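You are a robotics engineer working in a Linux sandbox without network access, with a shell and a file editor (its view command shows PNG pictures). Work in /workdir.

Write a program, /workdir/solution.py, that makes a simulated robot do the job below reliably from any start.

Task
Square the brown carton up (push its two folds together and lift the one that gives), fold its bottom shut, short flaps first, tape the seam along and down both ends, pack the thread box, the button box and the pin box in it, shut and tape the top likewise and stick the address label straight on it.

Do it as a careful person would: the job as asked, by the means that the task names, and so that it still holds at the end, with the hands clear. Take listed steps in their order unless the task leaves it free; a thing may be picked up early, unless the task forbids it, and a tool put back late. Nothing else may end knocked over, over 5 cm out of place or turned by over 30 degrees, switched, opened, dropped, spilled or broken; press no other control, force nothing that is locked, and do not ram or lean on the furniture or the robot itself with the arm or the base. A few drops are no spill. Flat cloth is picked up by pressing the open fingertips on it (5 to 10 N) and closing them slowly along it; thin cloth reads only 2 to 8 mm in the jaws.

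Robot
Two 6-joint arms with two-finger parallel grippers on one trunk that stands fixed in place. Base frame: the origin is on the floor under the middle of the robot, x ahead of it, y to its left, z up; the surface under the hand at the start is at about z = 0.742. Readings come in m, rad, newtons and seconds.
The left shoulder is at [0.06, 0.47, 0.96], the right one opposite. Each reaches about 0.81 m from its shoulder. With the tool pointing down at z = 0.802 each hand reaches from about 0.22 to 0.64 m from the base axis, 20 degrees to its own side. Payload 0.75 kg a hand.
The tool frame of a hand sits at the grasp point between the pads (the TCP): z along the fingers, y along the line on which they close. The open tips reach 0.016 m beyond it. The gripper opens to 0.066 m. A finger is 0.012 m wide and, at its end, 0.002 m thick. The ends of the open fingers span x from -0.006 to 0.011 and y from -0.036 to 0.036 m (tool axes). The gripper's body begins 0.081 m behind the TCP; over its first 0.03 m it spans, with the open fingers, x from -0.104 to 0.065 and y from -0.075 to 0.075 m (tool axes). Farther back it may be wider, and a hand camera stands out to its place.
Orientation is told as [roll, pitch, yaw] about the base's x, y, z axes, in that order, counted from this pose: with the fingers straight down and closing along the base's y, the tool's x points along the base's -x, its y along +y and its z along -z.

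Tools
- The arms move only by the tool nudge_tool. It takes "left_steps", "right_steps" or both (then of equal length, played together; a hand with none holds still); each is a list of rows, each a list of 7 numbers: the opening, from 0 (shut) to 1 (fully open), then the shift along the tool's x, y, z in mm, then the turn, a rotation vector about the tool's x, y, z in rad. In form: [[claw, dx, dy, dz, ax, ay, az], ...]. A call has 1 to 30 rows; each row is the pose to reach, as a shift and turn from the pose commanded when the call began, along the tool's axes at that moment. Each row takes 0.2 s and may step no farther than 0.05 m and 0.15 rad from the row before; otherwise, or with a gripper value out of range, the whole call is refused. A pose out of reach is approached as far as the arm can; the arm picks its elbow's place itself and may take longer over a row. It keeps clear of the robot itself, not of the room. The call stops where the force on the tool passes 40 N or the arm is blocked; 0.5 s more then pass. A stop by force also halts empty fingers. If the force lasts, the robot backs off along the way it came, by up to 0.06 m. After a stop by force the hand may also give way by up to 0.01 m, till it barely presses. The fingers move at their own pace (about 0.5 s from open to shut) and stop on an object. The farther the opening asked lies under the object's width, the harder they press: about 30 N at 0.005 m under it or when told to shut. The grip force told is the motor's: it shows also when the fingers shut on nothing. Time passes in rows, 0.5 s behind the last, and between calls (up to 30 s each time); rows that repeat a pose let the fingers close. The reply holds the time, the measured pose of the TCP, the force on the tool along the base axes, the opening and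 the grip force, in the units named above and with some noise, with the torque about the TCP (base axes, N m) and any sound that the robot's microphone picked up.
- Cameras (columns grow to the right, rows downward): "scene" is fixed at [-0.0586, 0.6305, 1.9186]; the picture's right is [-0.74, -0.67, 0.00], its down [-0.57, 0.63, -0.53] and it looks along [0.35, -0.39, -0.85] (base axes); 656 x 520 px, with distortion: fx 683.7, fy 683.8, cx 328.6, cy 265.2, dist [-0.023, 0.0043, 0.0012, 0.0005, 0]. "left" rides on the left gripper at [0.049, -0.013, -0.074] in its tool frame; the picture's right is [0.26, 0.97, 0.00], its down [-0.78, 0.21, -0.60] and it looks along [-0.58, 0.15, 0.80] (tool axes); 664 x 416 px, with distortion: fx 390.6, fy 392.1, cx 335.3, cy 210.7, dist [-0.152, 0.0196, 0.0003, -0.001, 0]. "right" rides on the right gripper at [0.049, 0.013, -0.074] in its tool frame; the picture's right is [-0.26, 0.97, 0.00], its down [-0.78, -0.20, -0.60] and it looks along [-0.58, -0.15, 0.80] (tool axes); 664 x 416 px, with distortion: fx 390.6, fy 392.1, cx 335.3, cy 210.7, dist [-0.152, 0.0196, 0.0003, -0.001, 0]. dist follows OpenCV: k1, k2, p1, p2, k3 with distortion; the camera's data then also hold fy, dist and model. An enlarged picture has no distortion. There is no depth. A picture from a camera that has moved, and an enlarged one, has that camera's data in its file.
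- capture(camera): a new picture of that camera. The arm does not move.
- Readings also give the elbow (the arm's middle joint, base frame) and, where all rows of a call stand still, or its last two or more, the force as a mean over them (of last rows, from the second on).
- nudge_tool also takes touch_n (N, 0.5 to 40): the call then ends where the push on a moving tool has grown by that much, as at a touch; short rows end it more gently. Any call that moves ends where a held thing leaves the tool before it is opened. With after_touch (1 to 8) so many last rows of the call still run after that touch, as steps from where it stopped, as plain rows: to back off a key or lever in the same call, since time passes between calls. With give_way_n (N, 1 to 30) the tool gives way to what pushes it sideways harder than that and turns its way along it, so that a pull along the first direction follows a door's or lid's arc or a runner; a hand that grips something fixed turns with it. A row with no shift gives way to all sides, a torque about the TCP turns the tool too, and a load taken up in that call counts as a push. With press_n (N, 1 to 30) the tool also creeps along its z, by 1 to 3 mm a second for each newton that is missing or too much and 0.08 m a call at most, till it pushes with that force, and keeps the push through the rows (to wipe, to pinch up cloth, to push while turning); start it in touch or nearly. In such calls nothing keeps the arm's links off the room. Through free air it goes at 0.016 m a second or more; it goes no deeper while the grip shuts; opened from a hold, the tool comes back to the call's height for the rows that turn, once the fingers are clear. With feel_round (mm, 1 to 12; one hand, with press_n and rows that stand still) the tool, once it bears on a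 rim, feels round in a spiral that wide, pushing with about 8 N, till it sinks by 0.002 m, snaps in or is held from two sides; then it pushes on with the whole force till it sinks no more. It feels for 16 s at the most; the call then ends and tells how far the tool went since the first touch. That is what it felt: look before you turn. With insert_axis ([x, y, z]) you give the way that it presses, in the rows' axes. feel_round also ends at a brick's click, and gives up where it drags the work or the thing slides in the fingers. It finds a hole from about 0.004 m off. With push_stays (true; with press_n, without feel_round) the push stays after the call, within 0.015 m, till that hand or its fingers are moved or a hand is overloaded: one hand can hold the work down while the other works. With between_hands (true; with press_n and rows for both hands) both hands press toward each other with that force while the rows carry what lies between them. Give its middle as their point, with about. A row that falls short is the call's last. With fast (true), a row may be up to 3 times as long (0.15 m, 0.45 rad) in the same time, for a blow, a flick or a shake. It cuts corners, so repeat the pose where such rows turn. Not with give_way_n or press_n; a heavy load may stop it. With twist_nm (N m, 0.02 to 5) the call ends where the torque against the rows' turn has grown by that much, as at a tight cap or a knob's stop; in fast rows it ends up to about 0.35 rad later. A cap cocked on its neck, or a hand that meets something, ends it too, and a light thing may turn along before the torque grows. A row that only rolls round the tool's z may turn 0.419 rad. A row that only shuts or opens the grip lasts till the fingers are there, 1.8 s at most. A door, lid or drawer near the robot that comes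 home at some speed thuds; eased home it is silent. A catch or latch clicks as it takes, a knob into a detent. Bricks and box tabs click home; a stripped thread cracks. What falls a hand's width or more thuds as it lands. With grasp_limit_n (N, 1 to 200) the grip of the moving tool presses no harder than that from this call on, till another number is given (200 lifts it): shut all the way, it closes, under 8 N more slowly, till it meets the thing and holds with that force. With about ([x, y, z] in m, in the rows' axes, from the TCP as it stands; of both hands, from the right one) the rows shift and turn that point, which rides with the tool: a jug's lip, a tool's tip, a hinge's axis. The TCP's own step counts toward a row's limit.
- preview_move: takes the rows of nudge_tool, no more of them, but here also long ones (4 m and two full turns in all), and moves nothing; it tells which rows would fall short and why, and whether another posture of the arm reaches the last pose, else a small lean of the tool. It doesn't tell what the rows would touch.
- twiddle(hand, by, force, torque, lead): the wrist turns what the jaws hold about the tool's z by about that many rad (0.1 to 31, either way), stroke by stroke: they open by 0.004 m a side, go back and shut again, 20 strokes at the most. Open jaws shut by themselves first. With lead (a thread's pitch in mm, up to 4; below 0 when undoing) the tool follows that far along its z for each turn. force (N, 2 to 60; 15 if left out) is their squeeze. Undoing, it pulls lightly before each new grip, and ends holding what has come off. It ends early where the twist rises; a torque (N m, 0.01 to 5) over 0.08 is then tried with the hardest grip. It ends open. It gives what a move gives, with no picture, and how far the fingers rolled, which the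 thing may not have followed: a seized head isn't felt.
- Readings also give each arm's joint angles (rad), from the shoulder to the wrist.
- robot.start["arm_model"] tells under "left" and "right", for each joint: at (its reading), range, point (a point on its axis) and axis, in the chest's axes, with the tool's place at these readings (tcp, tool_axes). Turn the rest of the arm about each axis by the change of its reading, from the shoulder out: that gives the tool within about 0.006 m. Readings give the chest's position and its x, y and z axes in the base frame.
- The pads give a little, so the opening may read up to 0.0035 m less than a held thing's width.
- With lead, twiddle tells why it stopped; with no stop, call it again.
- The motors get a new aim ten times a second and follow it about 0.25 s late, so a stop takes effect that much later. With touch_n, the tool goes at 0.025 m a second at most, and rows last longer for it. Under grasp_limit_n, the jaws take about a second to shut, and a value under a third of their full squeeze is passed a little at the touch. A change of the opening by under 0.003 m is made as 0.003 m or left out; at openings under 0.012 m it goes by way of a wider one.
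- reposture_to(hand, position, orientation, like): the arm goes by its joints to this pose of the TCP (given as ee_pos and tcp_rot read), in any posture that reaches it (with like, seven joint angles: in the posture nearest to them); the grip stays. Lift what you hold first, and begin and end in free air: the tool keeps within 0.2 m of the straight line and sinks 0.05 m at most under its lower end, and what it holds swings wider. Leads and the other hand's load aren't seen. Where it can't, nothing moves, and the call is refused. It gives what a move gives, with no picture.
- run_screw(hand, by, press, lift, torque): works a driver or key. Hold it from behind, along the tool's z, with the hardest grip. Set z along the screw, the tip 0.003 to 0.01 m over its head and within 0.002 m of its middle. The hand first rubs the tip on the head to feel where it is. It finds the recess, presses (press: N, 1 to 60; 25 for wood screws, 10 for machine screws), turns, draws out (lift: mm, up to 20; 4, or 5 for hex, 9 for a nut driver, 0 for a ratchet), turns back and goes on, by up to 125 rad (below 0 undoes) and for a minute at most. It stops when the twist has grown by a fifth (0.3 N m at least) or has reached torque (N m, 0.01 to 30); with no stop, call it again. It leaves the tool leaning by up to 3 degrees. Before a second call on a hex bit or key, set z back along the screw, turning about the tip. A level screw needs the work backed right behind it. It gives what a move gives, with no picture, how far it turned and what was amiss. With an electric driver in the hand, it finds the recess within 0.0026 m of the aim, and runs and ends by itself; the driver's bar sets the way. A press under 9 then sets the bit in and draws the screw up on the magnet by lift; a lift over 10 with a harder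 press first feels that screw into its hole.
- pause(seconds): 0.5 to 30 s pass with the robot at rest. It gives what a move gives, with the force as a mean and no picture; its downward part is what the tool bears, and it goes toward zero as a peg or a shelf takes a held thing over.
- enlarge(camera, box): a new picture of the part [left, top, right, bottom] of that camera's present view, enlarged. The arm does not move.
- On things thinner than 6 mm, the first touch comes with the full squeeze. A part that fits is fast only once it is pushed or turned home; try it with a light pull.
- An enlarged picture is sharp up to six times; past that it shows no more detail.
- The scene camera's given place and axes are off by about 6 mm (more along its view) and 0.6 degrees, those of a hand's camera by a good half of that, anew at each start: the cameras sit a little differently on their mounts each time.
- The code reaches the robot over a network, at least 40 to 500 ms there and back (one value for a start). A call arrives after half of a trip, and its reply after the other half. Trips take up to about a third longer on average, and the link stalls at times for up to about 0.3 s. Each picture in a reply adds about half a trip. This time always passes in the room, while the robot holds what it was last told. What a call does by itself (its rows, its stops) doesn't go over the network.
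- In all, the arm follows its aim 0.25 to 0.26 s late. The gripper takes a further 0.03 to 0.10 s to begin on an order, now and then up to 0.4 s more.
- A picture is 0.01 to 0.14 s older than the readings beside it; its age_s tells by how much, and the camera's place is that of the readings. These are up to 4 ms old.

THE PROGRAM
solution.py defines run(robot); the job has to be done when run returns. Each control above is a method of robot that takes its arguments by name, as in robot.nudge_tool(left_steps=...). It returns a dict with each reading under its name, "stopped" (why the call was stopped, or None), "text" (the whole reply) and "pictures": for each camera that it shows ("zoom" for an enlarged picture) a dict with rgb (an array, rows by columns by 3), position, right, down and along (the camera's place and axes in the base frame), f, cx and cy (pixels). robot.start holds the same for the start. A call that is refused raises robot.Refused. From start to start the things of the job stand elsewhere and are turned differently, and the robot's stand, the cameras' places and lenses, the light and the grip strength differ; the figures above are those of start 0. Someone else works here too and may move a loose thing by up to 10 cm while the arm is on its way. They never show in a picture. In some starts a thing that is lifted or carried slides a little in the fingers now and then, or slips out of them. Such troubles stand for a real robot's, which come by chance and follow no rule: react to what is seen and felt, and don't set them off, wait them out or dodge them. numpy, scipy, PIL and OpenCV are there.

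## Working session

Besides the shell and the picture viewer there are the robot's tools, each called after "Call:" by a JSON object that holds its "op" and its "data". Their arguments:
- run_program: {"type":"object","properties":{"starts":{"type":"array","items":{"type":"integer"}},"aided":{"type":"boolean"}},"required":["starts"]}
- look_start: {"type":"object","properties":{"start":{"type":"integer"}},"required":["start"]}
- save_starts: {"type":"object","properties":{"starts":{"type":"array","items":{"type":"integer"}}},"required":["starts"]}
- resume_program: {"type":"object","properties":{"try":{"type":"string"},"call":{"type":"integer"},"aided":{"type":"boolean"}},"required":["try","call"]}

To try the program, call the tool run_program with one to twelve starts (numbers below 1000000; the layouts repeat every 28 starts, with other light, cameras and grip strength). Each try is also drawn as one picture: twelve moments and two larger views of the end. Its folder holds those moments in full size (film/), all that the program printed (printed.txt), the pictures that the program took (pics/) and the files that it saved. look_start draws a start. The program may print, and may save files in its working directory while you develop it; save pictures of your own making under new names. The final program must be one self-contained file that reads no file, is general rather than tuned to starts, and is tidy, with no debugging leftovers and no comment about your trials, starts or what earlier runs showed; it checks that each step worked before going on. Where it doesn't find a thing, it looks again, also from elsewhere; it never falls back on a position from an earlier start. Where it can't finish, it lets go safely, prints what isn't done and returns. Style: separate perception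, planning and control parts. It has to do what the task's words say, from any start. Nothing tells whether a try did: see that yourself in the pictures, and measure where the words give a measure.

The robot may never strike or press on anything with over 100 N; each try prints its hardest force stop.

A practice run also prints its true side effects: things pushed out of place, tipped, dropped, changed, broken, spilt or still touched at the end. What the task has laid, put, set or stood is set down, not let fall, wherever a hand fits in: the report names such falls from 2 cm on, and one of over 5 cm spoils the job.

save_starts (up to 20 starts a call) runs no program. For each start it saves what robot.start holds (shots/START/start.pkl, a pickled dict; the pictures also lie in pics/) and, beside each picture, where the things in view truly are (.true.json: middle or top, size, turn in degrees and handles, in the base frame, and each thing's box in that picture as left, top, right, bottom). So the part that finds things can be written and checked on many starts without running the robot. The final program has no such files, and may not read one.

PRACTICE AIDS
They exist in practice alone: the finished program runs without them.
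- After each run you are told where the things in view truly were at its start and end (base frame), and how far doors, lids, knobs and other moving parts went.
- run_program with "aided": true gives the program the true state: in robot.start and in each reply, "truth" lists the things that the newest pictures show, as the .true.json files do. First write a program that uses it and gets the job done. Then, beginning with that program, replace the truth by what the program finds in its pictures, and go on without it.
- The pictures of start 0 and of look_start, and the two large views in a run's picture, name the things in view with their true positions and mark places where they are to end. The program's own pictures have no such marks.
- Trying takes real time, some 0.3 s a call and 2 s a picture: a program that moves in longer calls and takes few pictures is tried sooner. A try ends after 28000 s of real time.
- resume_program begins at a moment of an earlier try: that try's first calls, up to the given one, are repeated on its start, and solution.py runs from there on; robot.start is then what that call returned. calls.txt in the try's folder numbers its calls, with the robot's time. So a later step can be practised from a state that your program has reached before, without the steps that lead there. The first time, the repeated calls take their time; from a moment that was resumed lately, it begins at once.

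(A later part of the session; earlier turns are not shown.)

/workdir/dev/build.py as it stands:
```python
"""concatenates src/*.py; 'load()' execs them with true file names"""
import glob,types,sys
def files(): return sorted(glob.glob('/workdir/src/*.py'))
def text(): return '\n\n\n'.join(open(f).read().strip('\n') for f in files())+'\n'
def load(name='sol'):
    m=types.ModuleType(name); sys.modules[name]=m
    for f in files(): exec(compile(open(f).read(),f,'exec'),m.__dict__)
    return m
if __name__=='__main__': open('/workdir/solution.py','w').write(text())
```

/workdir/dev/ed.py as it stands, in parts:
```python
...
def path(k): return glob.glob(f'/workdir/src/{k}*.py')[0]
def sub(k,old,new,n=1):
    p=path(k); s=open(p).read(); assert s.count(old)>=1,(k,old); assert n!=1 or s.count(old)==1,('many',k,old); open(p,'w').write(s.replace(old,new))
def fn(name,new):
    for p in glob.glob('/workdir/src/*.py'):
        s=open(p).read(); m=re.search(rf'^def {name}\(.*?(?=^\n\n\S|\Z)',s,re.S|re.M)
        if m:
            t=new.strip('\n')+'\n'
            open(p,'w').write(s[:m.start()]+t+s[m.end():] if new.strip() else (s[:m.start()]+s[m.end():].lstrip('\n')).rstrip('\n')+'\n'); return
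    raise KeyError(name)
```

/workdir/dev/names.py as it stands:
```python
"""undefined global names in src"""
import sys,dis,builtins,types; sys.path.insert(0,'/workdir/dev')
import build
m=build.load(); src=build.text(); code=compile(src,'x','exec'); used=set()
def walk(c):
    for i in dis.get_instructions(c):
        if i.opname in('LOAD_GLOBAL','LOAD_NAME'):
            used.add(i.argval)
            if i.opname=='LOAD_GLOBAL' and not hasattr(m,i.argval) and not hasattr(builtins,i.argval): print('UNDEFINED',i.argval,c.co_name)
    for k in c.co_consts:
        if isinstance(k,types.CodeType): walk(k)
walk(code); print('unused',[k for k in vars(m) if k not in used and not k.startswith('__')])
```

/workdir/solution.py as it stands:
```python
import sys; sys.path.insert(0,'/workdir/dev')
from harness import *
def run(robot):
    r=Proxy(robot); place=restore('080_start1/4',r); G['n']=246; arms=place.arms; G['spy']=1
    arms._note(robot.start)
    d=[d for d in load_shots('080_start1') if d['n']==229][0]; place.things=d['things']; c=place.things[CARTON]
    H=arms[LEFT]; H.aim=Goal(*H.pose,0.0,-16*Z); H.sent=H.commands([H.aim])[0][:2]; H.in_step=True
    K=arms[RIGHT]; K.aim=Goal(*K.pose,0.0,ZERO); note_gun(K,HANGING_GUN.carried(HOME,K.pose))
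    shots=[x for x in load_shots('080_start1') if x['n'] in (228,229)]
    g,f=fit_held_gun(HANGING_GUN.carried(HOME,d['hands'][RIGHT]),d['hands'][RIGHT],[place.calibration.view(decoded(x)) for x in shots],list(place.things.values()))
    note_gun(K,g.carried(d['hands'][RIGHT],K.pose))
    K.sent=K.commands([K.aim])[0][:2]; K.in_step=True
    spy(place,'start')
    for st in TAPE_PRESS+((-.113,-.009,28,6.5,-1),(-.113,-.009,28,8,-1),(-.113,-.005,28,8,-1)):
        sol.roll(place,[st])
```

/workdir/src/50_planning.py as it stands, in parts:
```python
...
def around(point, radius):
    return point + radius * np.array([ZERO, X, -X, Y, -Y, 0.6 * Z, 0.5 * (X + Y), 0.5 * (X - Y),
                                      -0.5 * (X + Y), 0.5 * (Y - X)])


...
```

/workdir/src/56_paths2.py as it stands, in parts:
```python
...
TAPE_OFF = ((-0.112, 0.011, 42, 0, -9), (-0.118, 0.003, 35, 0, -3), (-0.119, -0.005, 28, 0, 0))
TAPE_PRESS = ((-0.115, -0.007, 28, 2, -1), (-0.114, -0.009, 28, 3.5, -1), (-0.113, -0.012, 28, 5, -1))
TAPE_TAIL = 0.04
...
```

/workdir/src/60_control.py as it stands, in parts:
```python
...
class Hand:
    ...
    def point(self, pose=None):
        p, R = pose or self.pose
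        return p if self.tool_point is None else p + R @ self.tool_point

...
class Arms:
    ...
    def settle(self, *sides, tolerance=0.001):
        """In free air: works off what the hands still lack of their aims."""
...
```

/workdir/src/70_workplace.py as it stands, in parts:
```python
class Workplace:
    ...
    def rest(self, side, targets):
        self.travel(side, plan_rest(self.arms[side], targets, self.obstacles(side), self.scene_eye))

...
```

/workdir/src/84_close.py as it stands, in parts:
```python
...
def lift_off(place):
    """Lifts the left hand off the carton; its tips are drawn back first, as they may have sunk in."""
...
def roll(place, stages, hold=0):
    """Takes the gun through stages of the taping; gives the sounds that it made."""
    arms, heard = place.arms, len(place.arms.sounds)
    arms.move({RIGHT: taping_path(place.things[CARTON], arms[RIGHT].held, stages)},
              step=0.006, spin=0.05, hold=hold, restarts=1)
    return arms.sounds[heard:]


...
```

```bash
cd /workdir; cat src/60_control.py src/70_workplace.py src/90_run.py
```

```text
# ======================================================================================
# Control
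# ======================================================================================

class Stopped(Trouble):
    """The robot ended a move early."""


class Hand:
    """What is known of one arm. Poses are true ones, save sent and read, which are the robot's."""

    def __init__(self, side):
        self.side = side
        self.offsets = np.zeros(6)
        self.read_q = self.read = self.opening = self.force = None
        self.aim = Goal(grip=1.0, push=ZERO)
        self.sent, self.in_step = None, False
        self.rubbing, self.bias = np.zeros(6), np.zeros(6)
        self.let_go()

    def let_go(self):
        self.load, self.load_centre = 0.0, ZERO
        self.holding = self.held = self.cargo = self.tool_point = self.upright = None

    def hold(self, name, thing, balls):
        """Notes where the held thing is now; the balls cover it in its own frame."""
        self.holding, self.held = name, thing.carried(self.pose, HOME)
        self.cargo = cargo_of(self.held, balls)

    def take_reading(self, reply):
        signs = vec(-1, 1, 1, -1, 1, -1) if self.side == LEFT else 1
        self.read_q = np.delete(reply[self.side + "_joint angles"], 2) * signs
        R = Rotation.from_euler("xyz", reply[self.side + "_tcp_rot"]).as_matrix() @ DOWN
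        self.read = (np.array(reply[self.side + "_ee_pos"], float), R)
        self.opening = reply[self.side + "_grip_width"]
        self.force = np.array(reply[self.side + "_contact_force"], float)

    @property
    def q(self):
        return self.read_q + self.offsets

    @property
    def pose(self):
        return corrected(self.side, self.read_q, self.offsets, self.read)

    @property
    def aimed_q(self):
        q = nearest_form(posture(self.side, self.aim.p, self.aim.R), self.q)
        return self.q if np.isnan(q).any() else q

    @property
    def tips(self):
        p, R = self.pose
        return p + TIP * R[:, 2]

    def point(self, pose=None):
        p, R = pose or self.pose
        return p if self.tool_point is None else p + R @ self.tool_point

    def distance(self, goal):
        p, R = self.pose
        return norm(goal.p - p) + 0.1 * norm(rotvec(goal.R.T @ R))

    def nearest(self, commands):
        return int(np.argmin([self.distance(command.goal) for command in commands]))

    def commands(self, path):
        """The poses to send so that the hand follows the path in spite of sag and friction."""
        p, R, pushes = (np.array([getattr(goal, key) for goal in path])
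                        for key in ("p", "R", "push"))
        start = self.aimed_q
        q = joint_path(self.side, p, R, start)
        if joint_room(q).min() < 0:
            raise Trouble(f"the {self.side} hand cannot reach {p[joint_room(q).argmin()].round(3)}")
        chain = Chain(self.side, q)
        point = self.point((chain.p, chain.R))
        travel = np.diff(q, axis=0, prepend=start[None])
        if self.tool_point is None:
            gain = np.diff(pushes, axis=0, prepend=self.aim.push[None])
            travel += chain.torques(point, gain) / JOINT_STIFFNESS
        rubbing = [self.rubbing]
        for step in travel:
            rubbing.append(np.clip(rubbing[-1] + step / 0.003, -1, 1))
        torques = chain.torques(point, pushes) - chain.weight_torques(self.load, self.load_centre)
        sag = torques / JOINT_STIFFNESS
        lag = (JOINT_FRICTION + JOINT_DRAG * np.abs(sag)) * rubbing[1:]
        sent = Chain(self.side, q - self.offsets + self.bias + sag + lag)
        return [Command(*entry) for entry in zip(sent.p, sent.R, path, rubbing[1:])]


class Command(NamedTuple):
    p: np.ndarray
    R: np.ndarray
    goal: Goal
    rubbing: np.ndarray


def steps_between(a, b, step, spin):
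    return int(np.ceil(max(norm(b.p - a.p) / step, norm(rotvec(a.R.T @ b.R)) / spin) - 1e-6))


class Arms:
    """Moves the two hands along paths."""

    def __init__(self, robot):
        self.robot = robot
        self.hands = {side: Hand(side) for side in SIDES}
        self.sounds = []
        self._note(robot.start)
        for hand in self.hands.values():
            hand.sent = hand.read
            hand.aim = Goal(*hand.pose, 1.0, ZERO)

    def __getitem__(self, side):
        return self.hands[side]

    def _note(self, reply):
        if "left_ee_pos" in reply:
            for hand in self.hands.values():
                hand.take_reading(reply)
        self.sounds += str(reply.get("heard") or "").replace(",", " ").split()

    def call(self, tool, **arguments):
        try:
            reply = getattr(self.robot, tool)(**arguments)
        except self.robot.Refused as refusal:
            raise Trouble(f"{tool} was refused: {refusal}") from None
        self._note(reply)
        return reply

    def wait(self, seconds):
        self.call("pause", seconds=seconds)

    def calibrate(self, side, offsets):
        hand = self[side]
        p, R = corrected(side, hand.aimed_q - hand.offsets, offsets - hand.offsets, hand.aim[:2])
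        hand.aim, hand.offsets = hand.aim._replace(p=p, R=R), offsets

    def get_in_step(self, side):
        """In free air: sends a whole pose, so that what the robot was told is known again."""
        hand = self[side]
        if hand.in_step:
            return
        p, R = hand.read[0] + 0.015 * Z, hand.read[1]
        try:
            self.call("reposture_to", hand=side, position=p.tolist(),
                      orientation=Rotation.from_matrix(R @ DOWN).as_euler("xyz").tolist())
        except Trouble:
            return
        hand.sent, hand.in_step, hand.bias = (p, R), True, np.zeros(6)
        hand.aim = Goal(*hand.pose, hand.aim.grip, ZERO)

    def move(self, paths, step=0.03, spin=0.12, hold=0, restarts=0, **options):
        """Plays a goal or a list of goals for each hand named in paths, all in time.

        After a stop it goes on from where the hands are, so many times as restarts allows.
        """
        paths = self._fill(paths, step, spin, hold)
        rows = self._limit({side: self[side].commands(path) for side, path in paths.items()})
        count = len(next(iter(rows.values())))
        turning = max(sum(norm(rotvec(a.R.T @ b.R)) for a, b in zip(row, row[1:]))
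                      for row in rows.values())
        size = int(np.ceil(count / np.ceil(count / (30 if turning < 2.5 else 18))))
        for first in range(0, count, size):
            part = {side: row[first:first + size] for side, row in rows.items()}
            try:
                self._send(part, options)
            except Stopped:
                if not restarts:
                    raise
                done = first + max(self[side].nearest(row) for side, row in part.items())
                self.move({side: [command.goal for command in row[done:]] for side, row in rows.items()},
                          step, spin, 0, restarts - 1, **options)
                return

    def _fill(self, paths, step, spin, hold):
        filled = {side: [self[side].aim] for side in paths}
        for goals in zip(*([path] if isinstance(path, Goal) else path for path in paths.values())):
            ends = [(path[-1], Goal(*(old if new is None else new
                                      for old, new in zip(path[-1], goal))))
                    for path, goal in zip(filled.values(), goals)]
            count = max(max(steps_between(a, b, step, spin), int(np.ceil(
                norm(b.push - a.push) / 4 - 1e-6)), 1) for a, b in ends)
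            for path, (a, b) in zip(filled.values(), ends):
                path += [between(a, b, share)._replace(push=a.push + share * (b.push - a.push))
                         for share in np.arange(1, count + 1) / count]
        return {side: path[1:] + path[-1:] * hold for side, path in filled.items()}

    def _limit(self, rows):
        """Splits the steps that the robot would refuse as too long."""
        limited = {side: [Goal(*self[side].sent)] for side in rows}
        for commands in zip(*rows.values()):
            ends = [(row[-1], command) for row, command in zip(limited.values(), commands)]
            count = max(1, *(steps_between(a, b, 0.049, 0.148) for a, b in ends))
            for row, (a, b) in zip(limited.values(), ends):
                row += [between(a, b, share) for share in np.arange(1, count + 1) / count]
        return {side: row[1:] for side, row in limited.items()}

    def _send(self, rows, options):
        steps = {}
        for side, row in rows.items():
            p, R = self[side].sent
            steps[side + "_steps"] = [
                np.r_[c.goal.grip, 1000 * R.T @ (c.p - p), rotvec(R.T @ c.R)].tolist() for c in row]
        reply = self.call("nudge_tool", **steps, **options)
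        short = "out of reach" in reply["text"]
        for side, row in rows.items():
            hand, last = self[side], row[-1]
            if reply["stopped"] or short:
                last, hand.in_step = row[hand.nearest(row)], False
            hand.sent, hand.aim, hand.rubbing = last[:2], last.goal, last.rubbing
        if "commanded pose is now the measured" in reply["text"]:
            for hand in self.hands.values():
                hand.sent, hand.aim = hand.read, Goal(*hand.pose, hand.aim.grip, ZERO)
        for hand in (self[side] for side in rows):
            if hand.distance(hand.aim) > 0.07:
                short, hand.in_step = True, False
        if reply["stopped"] or short:
            raise Stopped(reply["stopped"] or "a hand could not follow its path")

    def shift(self, side, by, **options):
        aim = self[side].aim
        R = within_reach(side, aim.p + by, aim.R, ZERO, reach=0.598)
        self.move({side: Goal(aim.p + by, R)}, **options)

    def lower(self, side, goal):
        """Goes down to a goal, or until the hand is held up."""
        hand = self[side]
        for stage in self._fill({side: goal}, 0.006, 0.1, 0)[side]:
            if hand.pose[0][2] - hand.aim.p[2] > 0.008:
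                return
            self.move({side: stage})

    def grip(self, side, opening, hold=3, **options):
        self.move({side: Goal(grip=opening)}, hold=hold, **options)

    def settle(self, *sides, tolerance=0.001):
        """In free air: works off what the hands still lack of their aims."""
        for _ in range(3):
            paths = {}
            for hand in (self[side] for side in sides):
                if norm(hand.point() - hand.point(hand.aim[:2])) > tolerance:
                    error = hand.aimed_q - hand.q
                    error[np.abs(error) < 0.001] = 0
                    rubbing = np.where(error != 0, np.sign(error), hand.rubbing)
                    hand.bias = np.clip(
                        hand.bias + error * np.where(rubbing * hand.rubbing > 0, 1, 0.5), -0.06, 0.06)
                    hand.rubbing, paths[hand.side] = rubbing, hand.aim
            if not paths:
                return
            self.move(paths)

    def level(self, side, height):
        """Works a hand to a height in small steps."""
        for _ in range(6):
            lack = height - self[side].pose[0][2]
            if abs(lack) > 0.0005:
                self.shift(side, np.clip(0.7 * lack, -0.002, 0.002) * Z)

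    def feel(self, side, direction, distance=0.03, step=0.003):
        """Steps in a direction until the hand stays behind; returns where, or None."""
        hand, least = self[side], np.inf
        for _ in range(int(distance / step) + 1):
            self.shift(side, step * direction)
            lag = (hand.aim.p - hand.pose[0]) @ direction
            if lag - least > 0.9 * step:
                return hand.pose[0]
            least = min(lag, least + 0.0005)
        return None
class Workplace:
    """The arms, the cameras and what is known of the things on the table."""

    def __init__(self, robot):
        self.arms = Arms(robot)
        self.scene = {k: v for k, v in robot.start["pictures"]["scene"].items()}
        self.scene_eye = camera_pose(self.scene)[0]
        self.calibration = None
        self.things = {}
        self.gun_grasp = self.gun_home = self.gun_heading = self.closing_spot = None
        self.stiffness = 1.0
        self.tumbled, self.carton_before = set(), []
        self.fixtures = {"table": TABLE, "clutter": CLUTTER, "poster": backdrop(0.56)}

    def blocks(self, skip=()):
        return (STAND + [block for name, block in self.fixtures.items() if name not in skip]
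                + [block for name, thing in self.things.items() if name not in skip
                   for block in thing.blocks()])

    def others(self, name):
        return [thing for other, thing in self.things.items() if other != name]

    def fixed(self, without=None, boxes=False):
        """What the hands must keep clear of wherever they work, the table aside."""
        return Obstacles(self.blocks(("table", "mat", CARTON, LABEL, without, *(() if boxes else BOX_SIZES))))

    def put_down(self, side):
        hand = self.arms[side]
        self.things[hand.holding] = hand.held.carried(HOME, hand.pose)
        hand.let_go()

    def obstacles(self, side, skip=()):
        other = self.arms[OTHER[side]]
        return Obstacles(self.blocks(skip),
                         Chain(other.side, other.q).balls(other.aim.grip, other.cargo))

    def travel(self, side, goal, skip=(), room=0.025):
        self.arms.get_in_step(side)
        route = plan_route(self.arms[side], goal, self.obstacles(side, skip), room)
        self.arms.move({side: route}, step=0.04, spin=0.14)

    def withdraw(self, side):
        """Eases a hand off whatever it touches or pinches, and backs it away."""
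        hand = self.arms[side]
        p, R = hand.pose
        grip = 0.0 if hand.holding else min(1.0, hand.opening / JAW + 0.2)
        steps = [p - 0.03 * R[:, 2] + 0.015 * Z, p - 0.05 * R[:, 2] + 0.04 * Z]
        for goal in [Goal(p, R, grip, ZERO)] + [
                Goal(point, within_reach(side, point, R, ZERO)) for point in steps]:
            try:
                self.arms.move({side: goal}, step=0.01, hold=1)
            except Trouble:
                pass

    def take_places(self, goals):
        """Takes hands to their goals, after moving an arm aside that is in the way of one."""
        for side, goal in goals.items():
            mine = Chain(side, posture(side, goal.p, goal.R)).balls(1.0, self.arms[side].cargo)
            if gap_between(mine, self.obstacles(side).balls) < 0.03:
                self.rest(OTHER[side], around(goal.p, 0.1))
        for side, goal in goals.items():
            self.travel(side, goal)

    def rest(self, side, targets):
        self.travel(side, plan_rest(self.arms[side], targets, self.obstacles(side), self.scene_eye))

    def shoot(self, camera, box=None):
        if box is None:
            picture = self.arms.call("capture", camera=camera)["pictures"][camera]
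        else:
            picture = self.arms.call("enlarge", camera=camera, box=box)["pictures"]["zoom"]
        centres, radii = zip(*(Chain(side, self.arms[side].q).silhouette(
            self.arms[side].opening / JAW) for side in SIDES))
        q = None if camera == "scene" else self.arms[camera].read_q
        return Shot(camera, picture, q, (np.vstack(centres), np.concatenate(radii)))

    def shoot_closely(self, point, radius):
        """An enlarged picture of the scene camera round a point, or the whole if that is off it."""
        position, axes = camera_pose(self.scene)
        x, y, depth = (point - position) @ axes
        centre = self.scene["f"] * vec(x, y) / depth + (self.scene["cx"], self.scene["cy"])
        half = max(self.scene["f"] * radius / depth, 45) * vec(1.2, 1)
        size = self.scene["rgb"].shape[1::-1]
        low, high = np.clip(centre - half, 0, size), np.clip(centre + half, 0, size)
        if (high - low).min() < 40:
            return self.shoot("scene")
        return self.shoot("scene", [int(v) for v in (*low, *high)])

    def view(self, camera):
        return self.calibration.view(self.shoot(camera))

    def close_view(self, point, radius):
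        return self.calibration.view(self.shoot_closely(point, radius))

    def look(self, side, point, radius, direction, distance=0.27):
        """Takes the hand's camera to a place from which it sees round a point; gives its view."""
        self.travel(side, plan_look(self.arms[side], around(point, radius), direction, distance,
                                    self.obstacles(side), self.scene_eye))
        return self.view(side)
def recover(place):
    """After trouble: backs the hands off, and notes what they have lost."""
    for side in SIDES:
        hand = place.arms[side]
        if hand.holding not in (None, LABEL) and hand.opening < 0.012:
            hand.let_go()
        place.withdraw(side)


def persist(place, step, done, look_again, tries=6):
    """Repeats a step until it is seen to be done."""
    reason, troubled = "it did not work", False
    for _ in range(tries):
        try:
            if troubled:
                recover(place)
                look_again(place)
                if done(place):
                    return
            troubled = False
            step(place)
            if done(place):
                return
        except Trouble as trouble:
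            reason, troubled = trouble, True
            print(f"Trying again, as {trouble}.")
    raise Trouble(reason)


def look_for_carton(place):
    """Finds the carton again, flat or opened to any angle, and with its flaps as they are."""
    carton = place.things[CARTON]
    if carton.R[2, 2] > 0.5:
        covered = carton.joints[list(LONG_FLAPS)].min() > 30
        flaps = LONG_FLAPS if covered else LONG_FLAPS + SHORT_FLAPS
        spot_carton(place, place.carton_before)
        inspect(place, flaps if carton.is_rigid else (0, *flaps), place.carton_before)
    elif carton.corner_angle > 50:
        spot_carton(place)
        inspect(place, loose=(0,))
    else:
        find_lost(place, BOX_SIZES)
        place.things[CARTON] = carton.with_joints(0, max(carton.corner_angle, 8))
        inspect(place, loose=(0,))


def square_carton(place):
    rises = itertools.cycle(TIP_RISES)

    def step(place):
        if place.things[CARTON].corner_angle < 12:
            lay_out(place)
        square_up(place, dict(zip(SIDES, next(rises))))

    persist(place, step, lambda place: place.things[CARTON].corner_angle > 78, look_for_carton, 9)


def stand_carton(place):
    def step(place):
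        if place.things[CARTON].corner_angle < 65:
            square_carton(place)
        stand_up(place)

    persist(place, step, lambda place: place.things[CARTON].R[2, 2] > 0.9, look_for_carton)


def bring_to_closing_place(place):
    """Draws the carton to where the hands can shut and tape it, unless they can where it is."""
    carton = place.things[CARTON]
    if place.closing_spot and apart(carton, place.closing_spot) < 0.008:
        return
    target, leeways = closing_place(place, carton.is_rigid), itertools.count(0.5, 0.4)

    def cost(carton):
        costs = (top_costs if carton.is_rigid else bottom_costs)(carton, place.fixed(without=GUN))
        return standing_cost(carton, place.fixed(boxes=True), place.things["mat"]) + sum(costs)

    def is_there(place):
        carton = place.things[CARTON]
        print("closing place", carton.centre.round(3), round(heading(carton.u)), target.centre.round(3), round(heading(target.u)), round(cost(carton), 2), round(cost(target), 2))
        return apart(carton, target) < 0.012 or cost(carton) < cost(target) + next(leeways)

    if not is_there(place):
        persist(place, lambda place: draw_along(place, target), is_there, look_for_carton)
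    place.closing_spot = place.things[CARTON]


def shut_flaps(place):
    for short, pair, angle in ((True, SHORT_FLAPS, 74), (False, LONG_FLAPS, 36)):
        def step(place):
            if place.things[CARTON].joints[UPPER + BACK] < 15:
                bring_to_closing_place(place)
            fold_flaps(place, short)

        persist(place, step, lambda place: place.things[CARTON].joints[list(pair)].min() > angle,
                look_for_carton)


def tape_up(place):
    hand = place.arms[RIGHT]

    def find_gun(place):
        find_lost(place, [GUN])
        if GUN in place.things:
            locate(place, GUN, gun_views(place))

    def return_gun(place):
        if hand.holding:
            persist(place, put_gun, lambda place: not hand.holding, find_gun)

    def step(place):
        if not hand.holding:
            persist(place, take_gun, lambda place: hand.holding, find_gun, 8)
        if start_strip(place):
            run_strip(place)
            end_strip(place)
            return_gun(place)

    def look_again(place):
        return_gun(place)
        find_gun(place)
        look_for_carton(place)

    persist(place, step, lambda place: not hand.holding and tape_is_on(place), look_again, 5)


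def turn_carton_over(place):
    persist(place, turn_over, lambda place: place.things[CARTON].is_rigid, look_for_carton)


def pack_boxes(place):
    for name in PACKING:
        persist(place, lambda place: pack(place, name), lambda place: is_packed(place, name),
                inspect)


def stick_label(place):
    def step(place):
        if not place.arms[RIGHT].holding:
            take_label(place)
        if place.arms[RIGHT].holding:
            lay_label(place)

    persist(place, step, lambda place: LABEL in place.things, inspect)
    if not label_is_on(place):
        raise Trouble("the label does not lie straight on the carton")


def tidy_up(place):
    """Swings the gun back if it had to be swung to be reached, and takes the hands away."""
    def lack(place):
        return wrap(place.gun_heading - heading(place.things[GUN].R[:, 0]))

    if place.gun_heading is not None and abs(lack(place)) > 15:
        persist(place, lambda place: swing_gun(place, lack(place)),
                lambda place: abs(lack(place)) < 15, lambda place: locate(place, GUN, scan(place)))
    for side in SIDES:
        place.rest(side, around(place.things[CARTON].top, 0.15))


def give_up(place):
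    """Backs off and sets down what the hands hold."""
    recover(place)
    try:
        if place.arms[LEFT].holding:
            set_box_down(place, footprint(place.things[CARTON]))
        if place.arms[RIGHT].holding == GUN:
            put_gun(place)
        if place.arms[RIGHT].holding == LABEL:
            place.travel(RIGHT, next(label_grasps(place.things[FEEDER]))[0]._replace(grip=0.0))
            place.arms.grip(RIGHT, 1.0)
    except Trouble as trouble:
        print(f"A hand still holds something, as {trouble}.")


STEPS = ((calibrate, "finding the mat"), (survey, "finding the things"),
         (square_carton, "squaring the carton up"), (stand_carton, "standing it up"),
         (shut_flaps, "shutting its bottom"), (tape_up, "taping its bottom"),
         (turn_carton_over, "turning it over"), (pack_boxes, "packing the boxes"),
         (bring_to_closing_place, "turning it round"), (shut_flaps, "shutting its top"),
         (tape_up, "taping its top"), (stick_label, "sticking the label on"),
         (tidy_up, "tidying up"))


def run(robot):
    place = Workplace(robot)
    for index, (step, _) in enumerate(STEPS):
        try:
            step(place)
        except Trouble as trouble:
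            give_up(place)
            left = ", ".join(name for _, name in STEPS[index:])
            print(f"Stopped, as {trouble}. Not done: {left}.")
            return
```

```bash
cd /workdir; ls runs | tail -30; cat dev/harness.py; for d in runs/080_*; do echo == $d; grep -n -E "prised|cut |tape \[" $d/log.txt | head -30; done
```

```text
076_start15
076_start16
076_start21
076_start24
076_start7
076_start8
077_start21
078_start7
079_start1
079_start13
079_start15
079_start16
079_start21
079_start24
079_start7
079_start8
080_start1
080_start13
080_start15
080_start16
080_start21
080_start24
080_start7
080_start8
081_start8
082_start8
083_start8
084_start8
085_start8
086_start1
"""dev wrapper: logs, stores every shot with truth, checkpoints. solution.py: from harness import *; def run(robot): play(robot,[steps],ckpt)"""
import sys,os,io,pickle,time,traceback; sys.path.insert(0,'/workdir/dev')
import build; sol=build.load()
from sol import *
np.set_printoptions(precision=4,suppress=True,linewidth=220)
LOG=None; G=dict(n=0,truth={},t0=time.time(),place=None)
def log(*a):
    global LOG
    LOG=LOG or open('log.txt','a',buffering=1); print(f"[{G['n']}]",*a,file=LOG)
sol.print=log
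def shapes():
    d={k:v for k,v in vars(sol).items() if isinstance(v,Shape)}; d.update(BOX_SHAPES); return d
def dump(o,f):
    ids={id(v):k for k,v in shapes().items()}
    class P(pickle.Pickler):
        def persistent_id(s,x): return 'robot' if isinstance(x,Proxy) else ids.get(id(x)) if isinstance(x,Shape) else None
    P(f).dump(o)
def undump(f,robot=None):
    class U(pickle.Unpickler):
        def persistent_load(s,k): return robot if k=='robot' else shapes()[k]
    return U(f).load()
class Proxy:
    def __init__(s,r): s.r=r; s.start=r.start; s.Refused=r.Refused; G['truth']={t['name']:t for t in r.start.get('truth',[])}
    def __getattr__(s,name):
        if name.startswith('__'): raise AttributeError(name)
        def f(**k):
            try: r=getattr(s.r,name)(**k)
            except s.Refused as e: log('REFUSED',name,str(e)[:150]); raise
            G['n']+=1
            if 'time_s' in r: G['last']=r
            if r.get('pictures'): G['seen']={t['name']:t for t in r.get('truth',[])}; G['truth'].update(G['seen'])
            if r.get('stopped') or 'out of reach' in r.get('text',''): log('!!',r.get('stopped') or [l for l in r['text'].split('\n') if 'out of reach' in l][0][:170])
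            if r.get('heard'): log('heard',r['heard'])
            return r
        return f
_shoot=Workplace.shoot
def shoot(s,camera,box=None):
    sh=_shoot(s,camera,box); pic=dict(sh.picture); pic['rgb']=cv2.imencode('.png',pic['rgb'])[1]
    with open('shots.pkl','ab') as f: dump(dict(n=G['n'],shot=sh._replace(picture=pic),truth=G.get('seen',{}),things=dict(s.things),hands={h:s.arms[h].pose for h in SIDES}),f)
    return sh
Workplace.shoot=shoot
def load_shots(run):
    out=[]; f=open(f'/workdir/runs/{run}/shots.pkl','rb')
    while True:
        try: d=undump(f)
        except EOFError: return out
        out.append(d)
def decoded(d): return d['shot']._replace(picture=dict(d['shot'].picture,rgb=cv2.imdecode(d['shot'].picture['rgb'],1)))
def save(place,name):
    with open(name+'.pkl','wb') as f: dump((G['n'],G['truth'],place),f)
    log('CKPT',name,f"t={G.get('last',{}).get('time_s',0):.0f} real={time.time()-G['t0']:.0f} cpu={time.process_time():.0f}")
def restore(path,robot=None):
    G['n'],G['truth'],place=undump(open(f'/workdir/runs/{path}.pkl','rb'),robot); return place
def show(place,tag='',*hs):
    o=tag
    for h in hs or SIDES:
        H=place.arms[h]; p,R=H.pose; o+=f" |{h[0]} {(p*1000).round().astype(int)} e{np.round((p-H.aim.p)*1000).astype(int)} r{np.round(np.degrees(rotvec(R@H.aim.R.T))).astype(int)} F{H.force.round().astype(int)} g{H.opening*1000:.0f}"
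    log(o)
def play(robot,steps,ckpt=None):
    r=Proxy(robot); place=restore(ckpt,r) if ckpt else Workplace(r); G['place']=place
    if ckpt:
        was=[place.arms[h].read[0] for h in SIDES]; place.arms._note(robot.start)
        if max(norm(place.arms[h].read[0]-w) for h,w in zip(SIDES,was))>.012: log('REPLAY DIVERGED'); return
    for i,s in enumerate(steps):
        try: s(place)
        except Trouble as e: log('TROUBLE',s.__name__,e,[f'{f.name}:{f.lineno}' for f in traceback.extract_tb(e.__traceback__)][1:]); save(place,'trouble'); return
        except Exception: log(traceback.format_exc()[-1200:]); return
        save(place,G.get('names',{}).get(i,s.__name__))
def truth_things():
    import layouts; return layouts.from_truth(G['truth'])
def joints(tag=''):
    T=G.get('seen',{}); c=T.get('brown carton')
    log('   true',tag,' '.join(f"{''.join(w[0] if w!='back' else 'K' for w in n.split()[2:])}={t['now']:.0f}" for n,t in sorted(T.items()) if 'now' in t and 'carton' in n and abs(t['now'])>.9 and 'back wall' not in n),(c['centre'],c['yaw'],c['tilt']) if c else '')
def errors(place):
    T=G['truth']; o=''
    for k,n,off,da in ((CARTON,'brown carton',ZERO,0),(GUN,'blue tape gun',vec(.037,.0075,0),0),(FEEDER,'address label',ZERO,90),*((b,b,ZERO,0) for b in BOX_SIZES)):
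        if k in place.things and n in T:
            t=place.things[k]; o+=f" {k.split()[0]} {((t.p-vec(*T[n]['centre'])-turn(Z,T[n]['yaw'])@off)*1000).round().astype(int)[:2]}{wrap(heading(t.R[:,0])-T[n]['yaw']-da,KINDS[k].period):.0f}"
    log('   errors',o)

def true_carton():
    T=G['truth']; W=[vec(*T[k]['centre']) for k in ('brown carton','brown carton back wall') if k in T]; return (np.mean(W,0).round(3),T['brown carton']['yaw'])
_track=sol.track
def track(*a,**k):
    r=_track(*a,**k); joints(str(true_carton())); return r
sol.track=track
def named(name,f): g=lambda p:f(p); g.__name__=name; return g

def true_gun():
    t=G.get('seen',{}).get('blue tape gun'); return t
_roll=sol.roll
def roll(place,stages,hold=0):
    r=_roll(place,stages,hold); spy(place,stages[-1]); return r
sol.roll=roll
def spy(place,tag):
    c=place.things[CARTON]; H=place.arms[RIGHT]; o=''
    if G.get('spy'):
        place.shoot_closely(H.point(),.1); g=H.held.carried(HOME,H.pose); T=G['seen']
        if 'blue tape gun' in T: t=gun_truth(T['blue tape gun'],g.R); o=f"true {(c.R.T@(t.point(ROLLER)-c.top)*1000).round()} rot {np.degrees(rotvec(g.R.T@t.R)).round(1)} {T.get('brown carton',{}).get('centre')}"
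    log('  roll',tag,'at',(c.R.T@(H.point()-c.top)*1000).round(),o,'F',(c.R.T@H.force).round(),'g',round(H.opening*1000,1),'q2',H.q[2].round(2))
_settle=Arms.settle
def settle(s,*sides,**k):
    n=G['n']; e0=[(s[h].point()-s[h].point(s[h].aim[:2]))*1000 for h in sides]; _settle(s,*sides,**k)
    if G.get('spy'): log('  settle',G['n']-n,[(a.round(),((s[h].point()-s[h].point(s[h].aim[:2]))*1000).round()) for a,h in zip(e0,sides)])
Arms.settle=settle
def gun_truth(t,R):
    c=vec(*t['centre']); h=vec(*t['handles'][0])-c
    def f(x):
        Q=rot(x)@R; g=Q[:,0]
        return np.r_[(Q@[-.094,-.0175,0]-h)/.001,(Q[2,2]-np.cos(np.radians(t['tilt'])))/.01,g@turn(Z,t['yaw'])[:,1]/.01,x/.5]
    Q=rot(least_squares(f,np.zeros(3)).x)@R; return Thing(GUN_SHAPE,c+Q@vec(.037,.0075,0),Q)
_send=Arms._send
def send(s,rows,options):
    before={h:s[h].read_q.copy() for h in rows}
    _send(s,rows,options)
    with open('moves.pkl','ab') as f:
        for h,row in rows.items():
            H=s[h]; qs=[nearest_form(posture(h,c.p,c.R),H.read_q) for c in row[-3:]]
            pickle.dump(dict(n=G['n'],side=h,sent=qs,read=H.read_q,before=before[h],rub=H.rubbing,load=H.load,centre=H.load_centre,push=H.aim.push,bias=H.bias,step=H.in_step,opt=bool(options),off=H.offsets,aim=H.aimed_q),f)
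Arms._send=send

ALL=[named(f'{i}',s) for i,(s,_) in enumerate(STEPS)]
def full(robot,ckpt=None,upto=99): play(robot,ALL[int(ckpt.split('/')[1])+1 if ckpt else 0:upto],ckpt)
== runs/080_start1
61:[247] prised 0.0 0.004
63:[248] prised 0.00020000000000000226 0.006181818181818207
65:[249] prised 0.00040000000000000105 0.008363636363636375
71:[255] cut True
75:[271] tape [0.01 0.01 0.79 0.75 0.7  0.65 0.61 0.58 0.25 0.23]
94:[308] prised 0.0 0.004
96:[309] prised 0.0 0.004
99:[310] prised 0.00040000000000000105 0.008363636363636375
105:[316] cut True
109:[332] tape [0.02 0.87 0.78 0.74 0.69 0.66 0.61 0.57 0.26 0.24]
129:[370] prised 0.0 0.004
131:[371] prised 0.0 0.004
134:[372] prised 0.0005999999999999998 0.010545454545454544
141:[378] cut True
145:[394] tape [0.84 0.86 0.79 0.73 0.71 0.65 0.63 0.58 0.26 0.26]
205:[580] prised 0.0 0.004
207:[581] prised 0.0 0.004
210:[582] prised 0.00020000000000000226 0.006181818181818207
217:[588] cut True
221:[604] tape [0.68 0.68 0.79 0.78 0.73 0.73 0.69 0.65 0.3  0.29]
== runs/080_start13
74:[309] prised 0.00040000000000000105 0.008363636363636375
77:[310] prised 0.0017000000000000001 0.0195
79:[311] prised 0.0017000000000000001 0.0195
85:[318] cut True
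89:[334] tape [0.56 0.6  0.69 0.7  0.73 0.75 0.78 0.76 0.34 0.31]
== runs/080_start15
59:[244] prised 0.0 0.004
61:[245] prised 0.0001999999999999988 0.0061818181818181685
64:[246] prised 0.0001999999999999988 0.0061818181818181685
71:[253] cut True
75:[269] tape [0.63 0.61 0.72 0.69 0.64 0.67 0.63 0.66 0.33 0.33]
138:[478] prised 0.0 0.004
140:[479] prised 0.0 0.004
143:[480] prised 0.0001999999999999988 0.0061818181818181685
150:[487] cut True
154:[503] tape [0.48 0.48 0.67 0.64 0.66 0.64 0.65 0.63 0.4  0.43]
== runs/080_start16
== runs/080_start21
73:[285] prised 9.99999999999994e-05 0.005090909090909084
76:[286] prised 9.99999999999994e-05 0.005090909090909084
79:[287] prised 0.0006999999999999992 0.011636363636363629
86:[294] cut True
== runs/080_start24
75:[317] prised 0.0001999999999999988 0.0061818181818181685
77:[318] prised 0.0005999999999999998 0.010545454545454544
80:[319] prised 0.0017000000000000001 0.0195
87:[326] cut True
91:[342] tape [0.72 0.73 0.67 0.64 0.65 0.65 0.69 0.56 0.32 0.3 ]
150:[535] prised 0.0001999999999999988 0.0061818181818181685
152:[536] prised 0.00040000000000000105 0.008363636363636375
154:[537] prised 0.0011000000000000003 0.016
160:[544] cut True
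164:[560] tape [-0.04 -0.03  0.57  0.56  0.67  0.68  0.64  0.63  0.43  0.4 ]
183:[598] prised 0.0001999999999999988 0.0061818181818181685
185:[599] prised 0.0001999999999999988 0.0061818181818181685
187:[600] prised 0.001299999999999999 0.01716666666666666
194:[607] cut True
198:[624] tape [0.45 0.45 0.57 0.64 0.65 0.65 0.64 0.65 0.47 0.44]
== runs/080_start7
== runs/080_start8
69:[269] prised 0.0 0.004
71:[270] prised 0.0 0.004
74:[271] prised 0.0 0.004
81:[278] cut True
```

```bash
cd /workdir; sed -n 52,72p runs/080_start1/log.txt | cut -c1-170; sed -n 120,142p runs/080_start1/log.txt| cut -c1-170; sed -n 142,162p runs/080_start24/log.txt| cut -c1-170; sed -n 66,86p runs/080_start13/log.txt| cut -c1-170; cat runs/086_start1/log.txt | cut -c1-220
```

```text
[236]   roll (0.088, 0.021, 77, -1, 0) at [87. -0. 21.]  F [ 7. 22.  4.] g 21.9 q2 1.1
[237] heard rip, rip
[237]   roll (0.035, 0.014, 77, -1, -12) at [44. -1. 15.]  F [ 5. 14. 10.] g 21.9 q2 1.2
[243] bear [ 0.0002 -0.0007 -0.0013]
[244] heard rip, rip, rip
[245] heard rip, rip, rip
[245]   roll (-0.104, 0.014, 45, -1, -10) at [-106.   -2.   10.]  F [  9. -14.  -3.] g 21.9 q2 1.12
[246]   roll (-0.119, -0.005, 28, 0, 0) at [-117.    1.   -4.]  F [ 11. -14.  -5.] g 21.9 q2 1.03
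[247]   roll (-0.115, -0.007, 28, 2, -1) at [-113.    1.   -8.]  F [-17.  20.  -6.] g 21.9 q2 1.06
[247] prised 0.0 0.004
[248]   roll (-0.114, np.float64(-0.006999999999999999), 28, 3.5, -1) at [-108.    2.   -9.]  F [-17.  18.  -5.] g 22.1 q2 1.06
[248] prised 0.00020000000000000226 0.006181818181818207
[249]   roll (-0.113, np.float64(-0.008909090909090898), 28, 5, -1) at [-104.    3.   -9.]  F [-12.  11.  -7.] g 22.3 q2 1.07
[249] prised 0.00040000000000000105 0.008363636363636375
[250]   roll (-0.113, np.float64(-0.03163636363636363), 28, 5, -1) at [-103.    2.  -32.]  F [-5.  1.  0.] g 22.3 q2 1.1
[251] heard snap
[251]   roll (-0.113, np.float64(-0.03163636363636363), 44, 5, 0) at [-102.    0.  -33.]  F [-11.  12.  -8.] g 22.3 q2 1.21
[252]   roll (-0.13, 0.04, 58, 0, 0) at [-125.    1.   42.]  F [ -1.   2. -11.] g 22.1 q2 0.99
[255]   roll (-0.1, 0.065, 62, 0, 0) at [-93.   1.  67.]  F [-1.  5. -9.] g 22.1 q2 0.96
[255] cut True
[263] recognise tape gun [ 0.565 -0.23   0.769] 83 [0.63]
[360]   roll (0.088, 0.021, 77, -1, 0) at [84.  2. 21.]  F [ 7. 22.  3.] g 21.9 q2 1.1
[362] heard rip, rip
[362]   roll (0.035, 0.014, 77, -1, -12) at [45. -1. 15.]  F [ 4. 14.  9.] g 21.9 q2 1.19
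[366] bear [ 0.0004  0.0015 -0.0013]
[367] heard rip, rip, rip
[368] heard rip, rip, rip
[368]   roll (-0.104, 0.014, 45, -1, -10) at [-106.   -2.   11.]  F [  7. -14.  -3.] g 21.9 q2 1.11
[369]   roll (-0.119, -0.005, 28, 0, 0) at [-117.    1.   -4.]  F [ 12. -15.  -6.] g 21.9 q2 1.03
[370]   roll (-0.115, -0.007, 28, 2, -1) at [-115.    2.   -9.]  F [-17.  19.  -6.] g 21.9 q2 1.06
[370] prised 0.0 0.004
[371]   roll (-0.114, np.float64(-0.006999999999999999), 28, 3.5, -1) at [-113.    4.   -9.]  F [-15.  18.  -6.] g 21.9 q2 1.06
[371] prised 0.0 0.004
[372] heard rip
[372]   roll (-0.113, np.float64(-0.01), 28, 5, -1) at [-104.    4.   -9.]  F [-13.  14.  -6.] g 22.5 q2 1.06
[372] prised 0.0005999999999999998 0.010545454545454544
[373] heard rip
[373]   roll (-0.113, np.float64(-0.029454545454545455), 28, 5, -1) at [-102.    2.  -31.]  F [-6.  2.  0.] g 22.8 q2 1.09
[374] heard snap
[374]   roll (-0.113, np.float64(-0.029454545454545455), 44, 5, 0) at [-101.    2.  -31.]  F [-14.  16.  -7.] g 22.8 q2 1.2
[375]   roll (-0.13, 0.04, 58, 0, 0) at [-124.    0.   42.]  F [ -2.   2. -10.] g 22.5 q2 0.99
[378]   roll (-0.1, 0.065, 62, 0, 0) at [-92.   0.  66.]  F [-1.  5. -8.] g 22.5 q2 0.97
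[378] cut True
[386] recognise tape gun [ 0.574 -0.232  0.769] 82 [0.68]
[524]   roll (0.035, 0.014, 77, -1, -12) at [47. -2. 17.]  F [ 7. 11.  7.] g 21.8 q2 1.31
[525] heard rip
[530] bear [-0.0013  0.0008 -0.0006]
[531] heard rip, rip
[532] heard rip, rip
[532]   roll (-0.104, 0.014, 45, -1, -10) at [-103.   -3.   11.]  F [  4. -10.   1.] g 22.0 q2 1.63
[533]   roll (-0.119, -0.005, 28, 0, 0) at [-117.    2.   -1.]  F [ 4. -8. -2.] g 21.8 q2 1.58
[535]   roll (-0.115, -0.007, 28, 2, -1) at [-115.    1.  -11.]  F [ -9.  13. -10.] g 22.0 q2 1.6
[535] prised 0.0001999999999999988 0.0061818181818181685
[536]   roll (-0.114, np.float64(-0.005909090909090915), 28, 3.5, -1) at [-109.    0.   -9.]  F [ -5.   7. -11.] g 22.2 q2 1.61
[536] prised 0.00040000000000000105 0.008363636363636375
[537]   roll (-0.113, np.float64(-0.007818181818181813), 28, 5, -1) at [-103.   -1.  -10.]  F [-6.  6. -6.] g 22.9 q2 1.61
[537] prised 0.0011000000000000003 0.016
[538]   roll (-0.113, np.float64(-0.024), 28, 5, -1) at [-103.   -1.  -25.]  F [-4.  0.  0.] g 22.9 q2 1.61
[539] heard snap
[539]   roll (-0.113, np.float64(-0.024), 44, 5, 0) at [-100.   -3.  -26.]  F [ -7.  14. -10.] g 22.9 q2 1.67
[540]   roll (-0.13, 0.04, 58, 0, 0) at [-128.    1.   41.]  F [ -1.   5. -10.] g 22.7 q2 1.52
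[544]   roll (-0.1, 0.065, 62, 0, 0) at [-99.   2.  67.]  F [  0.   5. -10.] g 22.7 q2 1.45
[544] cut True
[552] recognise tape gun [ 0.653 -0.305  0.769] 69 [0.57]
[560] track [ 0.476 -0.066  0.792] -25 [90. 92. 87. 86. 87.] 0.88
[299] heard rip, rip
[299]   roll (0.035, 0.014, 77, -1, -12) at [43. -0. 16.]  F [2. 7. 5.] g 21.8 q2 1.19
[305] bear [-0.0011 -0.0002 -0.0032]
[306] heard rip, rip, rip
[307] heard rip, rip, rip
[307]   roll (-0.104, 0.014, 45, -1, -10) at [-103.   -2.   12.]  F [  8. -12.  -3.] g 21.8 q2 1.08
[308]   roll (-0.119, -0.005, 28, 0, 0) at [-118.    1.   -3.]  F [ 11. -14.  -5.] g 21.8 q2 0.96
[309]   roll (-0.115, -0.007, 28, 2, -1) at [-112.    2.   -4.]  F [-17.  19.  -6.] g 22.2 q2 0.99
[309] prised 0.00040000000000000105 0.008363636363636375
[310] heard rip
[310]   roll (-0.114, np.float64(-0.004818181818181812), 28, 3.5, -1) at [-104.    3.   -2.]  F [-17.  19.  -5.] g 23.5 q2 1.0
[310] prised 0.0017000000000000001 0.0195
[311]   roll (-0.113, np.float64(-0.0022500000000000003), 28, 5, -1) at [-102.    4.   -1.]  F [-18.  18.  -5.] g 23.5 q2 1.0
[311] prised 0.0017000000000000001 0.0195
[312]   roll (-0.113, np.float64(-0.0205), 28, 5, -1) at [-101.    3.  -21.]  F [-4.  0. -0.] g 23.5 q2 1.03
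[313] heard snap
[313]   roll (-0.113, np.float64(-0.0205), 44, 5, 0) at [-99.   3. -20.]  F [-15.  18.  -5.] g 23.7 q2 1.13
[314]   roll (-0.13, 0.04, 58, 0, 0) at [-122.   -0.   42.]  F [-3.  6. -8.] g 23.0 q2 0.94
[318]   roll (-0.1, 0.065, 62, 0, 0) at [-93.   1.  70.]  F [-5. 12. -3.] g 23.0 q2 0.91
[318] cut True
[326] recognise tape gun [ 0.534 -0.26   0.769] 91 [0.56]
[247]   roll start at [-117.    1.   -4.] true [-115.   -0.   -5.] rot [-0.7 -0.  -1.1] [0.369, -0.082, 0.861] F [ 12. -15.  -6.] g 21.9 q2 1.03
[249]   roll (-0.115, -0.007, 28, 2, -1) at [-116.    3.   -5.] true [-115.   -0.  -10.] rot [-0.8 -0.2 -1.9] [0.369, -0.082, 0.861] F [-4.  3. -1.] g 21.9 q2 1.03
[251]   roll (-0.114, -0.009, 28, 3.5, -1) at [-112.    5.   -7.] true [-116.   -2.  -15.] rot [ 0.6 -1.8 -3.6] [0.369, -0.082, 0.861] F [-4.  2.  0.] g 21.9 q2 1.04
[253]   roll (-0.113, -0.012, 28, 5, -1) at [-108.    6.   -7.] true [-116.   -6.  -19.] rot [ 3.  -4.4 -5.1] [0.369, -0.082, 0.861] F [-5.  1.  1.] g 22.1 q2 1.04
[254] heard rip
[255]   roll (-0.113, -0.009, 28, 6.5, -1) at [-105.    7.   -7.] true [-116.  -10.  -22.] rot [ 4.  -6.  -6.2] [0.369, -0.082, 0.861] F [  5. -13.  -5.] g 22.3 q2 1.04
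[257]   roll (-0.113, -0.009, 28, 8, -1) at [-103.    8.   -6.] true [-117.  -11.  -22.] rot [ 4.4 -6.7 -6.5] [0.369, -0.082, 0.861] F [-11.   7.  -2.] g 22.3 q2 1.04
[259]   roll (-0.113, -0.005, 28, 8, -1) at [-102.    5.   -8.] true [-117.  -15.  -25.] rot [ 5.1 -7.4 -6.8] [0.369, -0.082, 0.861] F [ 1. -8. -7.] g 22.3 q2 1.04
```

```bash
cd /workdir; cat dev/ed.py; cat > /tmp/e1.py <<'EOF'
import sys; sys.path.insert(0,'/workdir/dev')
from ed import *
sub('56',"TAPE_PRESS = ((-0.115, -0.007, 28, 2, -1), (-0.114, -0.009, 28, 3.5, -1), (-0.113, -0.012, 28, 5, -1))",
"""TAPE_PRESS = ((-0.115, -0.007, 26, 2, -1), (-0.114, -0.009, 26, 3.5, -1), (-0.113, -0.012, 26, 5, -1),
              (-0.113, -0.014, 26, 6.5, -1), (-0.113, -0.016, 26, 8, -1))
ROLLER_AT_END = 0.116""")
fn('end_strip','''def press_on_end(place):
    """Presses the roller on the near end somewhat harder than the tape needs to unwind.

    Pressed there, the gun turns in the fingers and prises them open. Gives the last stage,
    and how much lower the roller is than the hand's pose tells.
    """
    hand, carton = place.arms[RIGHT], place.things[CARTON]
    opening, sunk, heard = hand.opening, 0.0, []
    for along, above, rise, inward, down in TAPE_PRESS:
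        unwinding = "rip" in heard
        heard += roll(place, [(along, above + sunk / 2, rise, inward, down)])
        prised, beyond = hand.opening - opening, (hand.point() - carton.top) @ carton.u + ROLLER_AT_END
        sunk = max(np.interp(prised, (0, 0.0011, 0.0035), (0.004, 0.016, 0.03)), 0.003 + beyond)
        print("prised", round(prised, 4), round(beyond, 4), round(sunk, 4))
        if inward >= 5 and (unwinding or prised > 0.0025):
            break
    return (along, above, rise, inward, down), sunk


def end_strip(place):
    """Rolls the tape down the near end, and tilts the gun until its teeth cut it."""
    roll(place, TAPE_OFF)
    place.arms.settle(RIGHT, tolerance=0.004)
    (along, _, rise, inward, down), sunk = press_on_end(place)
    above = min(sunk - TAPE_TAIL, -0.012)
    roll(place, [(along, above, rise, inward, down)])
    for rise in (44, 52, 60, 68):
        if "snap" in roll(place, [(along, above, rise, min(inward, 6), 0)]):
            break
    roll(place, TAPE_AWAY[:2])
    lift_off(place)
    place.rest(LEFT, around(place.things[CARTON].top, 0.15))
    roll(place, TAPE_AWAY[2:])
''')
EOF
python3 /tmp/e1.py; python3 dev/names.py; cat dev/D; cat dev/dry.py | head -120
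```

```text
"""sub(file, old, new); fn(file, name, newsrc) replaces a top-level def"""
import re,glob
def path(k): return glob.glob(f'/workdir/src/{k}*.py')[0]
def sub(k,old,new,n=1):
    p=path(k); s=open(p).read(); assert s.count(old)>=1,(k,old); assert n!=1 or s.count(old)==1,('many',k,old); open(p,'w').write(s.replace(old,new))
def fn(name,new):
    for p in glob.glob('/workdir/src/*.py'):
        s=open(p).read(); m=re.search(rf'^def {name}\(.*?(?=^\n\n\S|\Z)',s,re.S|re.M)
        if m:
            t=new.strip('\n')+'\n'
            open(p,'w').write(s[:m.start()]+t+s[m.end():] if new.strip() else (s[:m.start()]+s[m.end():].lstrip('\n')).rstrip('\n')+'\n'); return
    raise KeyError(name)
unused ['least_squares', 'slope', 'NEUTRAL', 'run']
#!/bin/bash
export OMP_NUM_THREADS=1; cd /workdir; python3 dev/dry.py $(seq 0 2 27) > /tmp/d1 2>&1 &  python3 dev/dry.py $(seq 1 2 27) > /tmp/d2 2>&1; wait; cat /tmp/d1 /tmp/d2 | cut -c1-${1:-300} | grep -v 's {}$' | head -40
"""dry run of the whole job with perfect perception and arms: python3 dev/dry.py N.."""
import sys,traceback; sys.path.insert(0,'/workdir/dev')
from layouts import *
import sol
OUT=[]; sol.print=lambda *a:OUT.append(' '.join(map(str,a))) if str(a[0])[:4] in('Tryi','Stop') else None
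class R:
    class Refused(Exception): pass
S={}
def caller():
    return next(f.name for f in traceback.extract_stack()[::-1] if '/src/8' in f.filename or '/src/9' in f.filename)
def _send(s,rows,options):
    P=S['place']; S['calls']+=1
    for side,row in rows.items():
        H=s[side]; last=row[-1]; G=[c.goal for c in row]
        q=joint_path(side,np.array([g.p for g in G]),np.array([g.R for g in G]),H.read_q)
        qs=joint_path(side,np.array([c.p for c in row]),np.array([c.R for c in row]),H.read_q)
        if joint_room(qs).min()<0: OUT.append(f'sent out of reach {side} {caller()}')
        b=Chain(side,q).balls(max(g.grip for g in G),H.cargo); O=s[OTHER[side]]
        for name,bl in [('stand',STAND),('poster',[P.fixtures['poster']])]+[(k,t.blocks()) for k,t in P.things.items() if k not in('mat',CARTON,LABEL)]:
            gap=Obstacles(bl).gap(*b).min(); who=caller()
            if gap<(0.002 if name not in('stand','poster') else -.004) and not (name==GUN and 'gun' in who or name in BOX_SIZES and 'box' in who or name==FEEDER and who=='take_label'): S['hit'][(who,side[0],name)]=min(gap,S['hit'].get((who,side[0],name),1))
        H.sent,H.aim,H.rubbing=last[:2],last.goal,last.rubbing; H.read_q=q[-1]; H.read=(last.goal.p+last.goal.push*vec(1,1,0)*.0002,last.goal.R); w=0
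        near=[k for k,t in P.things.items() if k in BOX_SIZES and norm(t.p-H.read[0])<.06]
        if H.holding in BOX_SIZES or near: w=BOX_SIZES[H.holding or near[0]][1]
        if H.holding==GUN or GUN in P.things and norm(P.things[GUN].point(GUN_GRASP)-H.read[0])<.02: w=.02
        H.opening=max(w,JAW*last.goal.grip)
    gap=gap_between(*[Chain(h,s[h].q).balls(s[h].aim.grip,s[h].cargo) for h in SIDES])
    if gap<-.006: S['hit'][(caller(),'arms')]=min(gap,S['hit'].get((caller(),'arms'),1))
Arms._send=_send; Arms.call=lambda s,*a,**k:None; Arms.get_in_step=lambda s,h:None
def feel(s,side,d): s.shift(side,.009*d); return s[side].pose[0]
Arms.feel=feel
Workplace.view=Workplace.close_view=lambda *a:None
sol.track_carton=lambda g,*a:(g[0],.8); sol.best_fit=lambda t,*a:(t[0],.8); sol.share_in_carton=lambda *a:1; sol.tape_marks=lambda *a:np.ones(10)
def dry(n):
    o,mat,poster=layout(n); r=R(); r.start=pickle.load(open(f'/workdir/shots/{n}/start.pkl','rb')); P=Workplace(r); S.update(place=P,calls=0,hit={}); OUT.clear(); t0=time.time()
    P.things.update(o,mat=mat); P.fixtures['poster']=poster_block(poster); del P.fixtures['clutter']; moved=[]
    try:
        for step,name in STEPS[2:]: step(P)
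    except Trouble as e: OUT.append(f'FAILED {name}: {e}')
    except Exception: OUT.append(traceback.format_exc()[-600:])
    print(n,f"{S['calls']} calls {time.time()-t0:.0f}s",{' '.join(k):round(v*1000) for k,v in S['hit'].items()},*dict.fromkeys(OUT),flush=True)
if __name__=='__main__':
    for n in sys.argv[1:]: dry(int(n))
```

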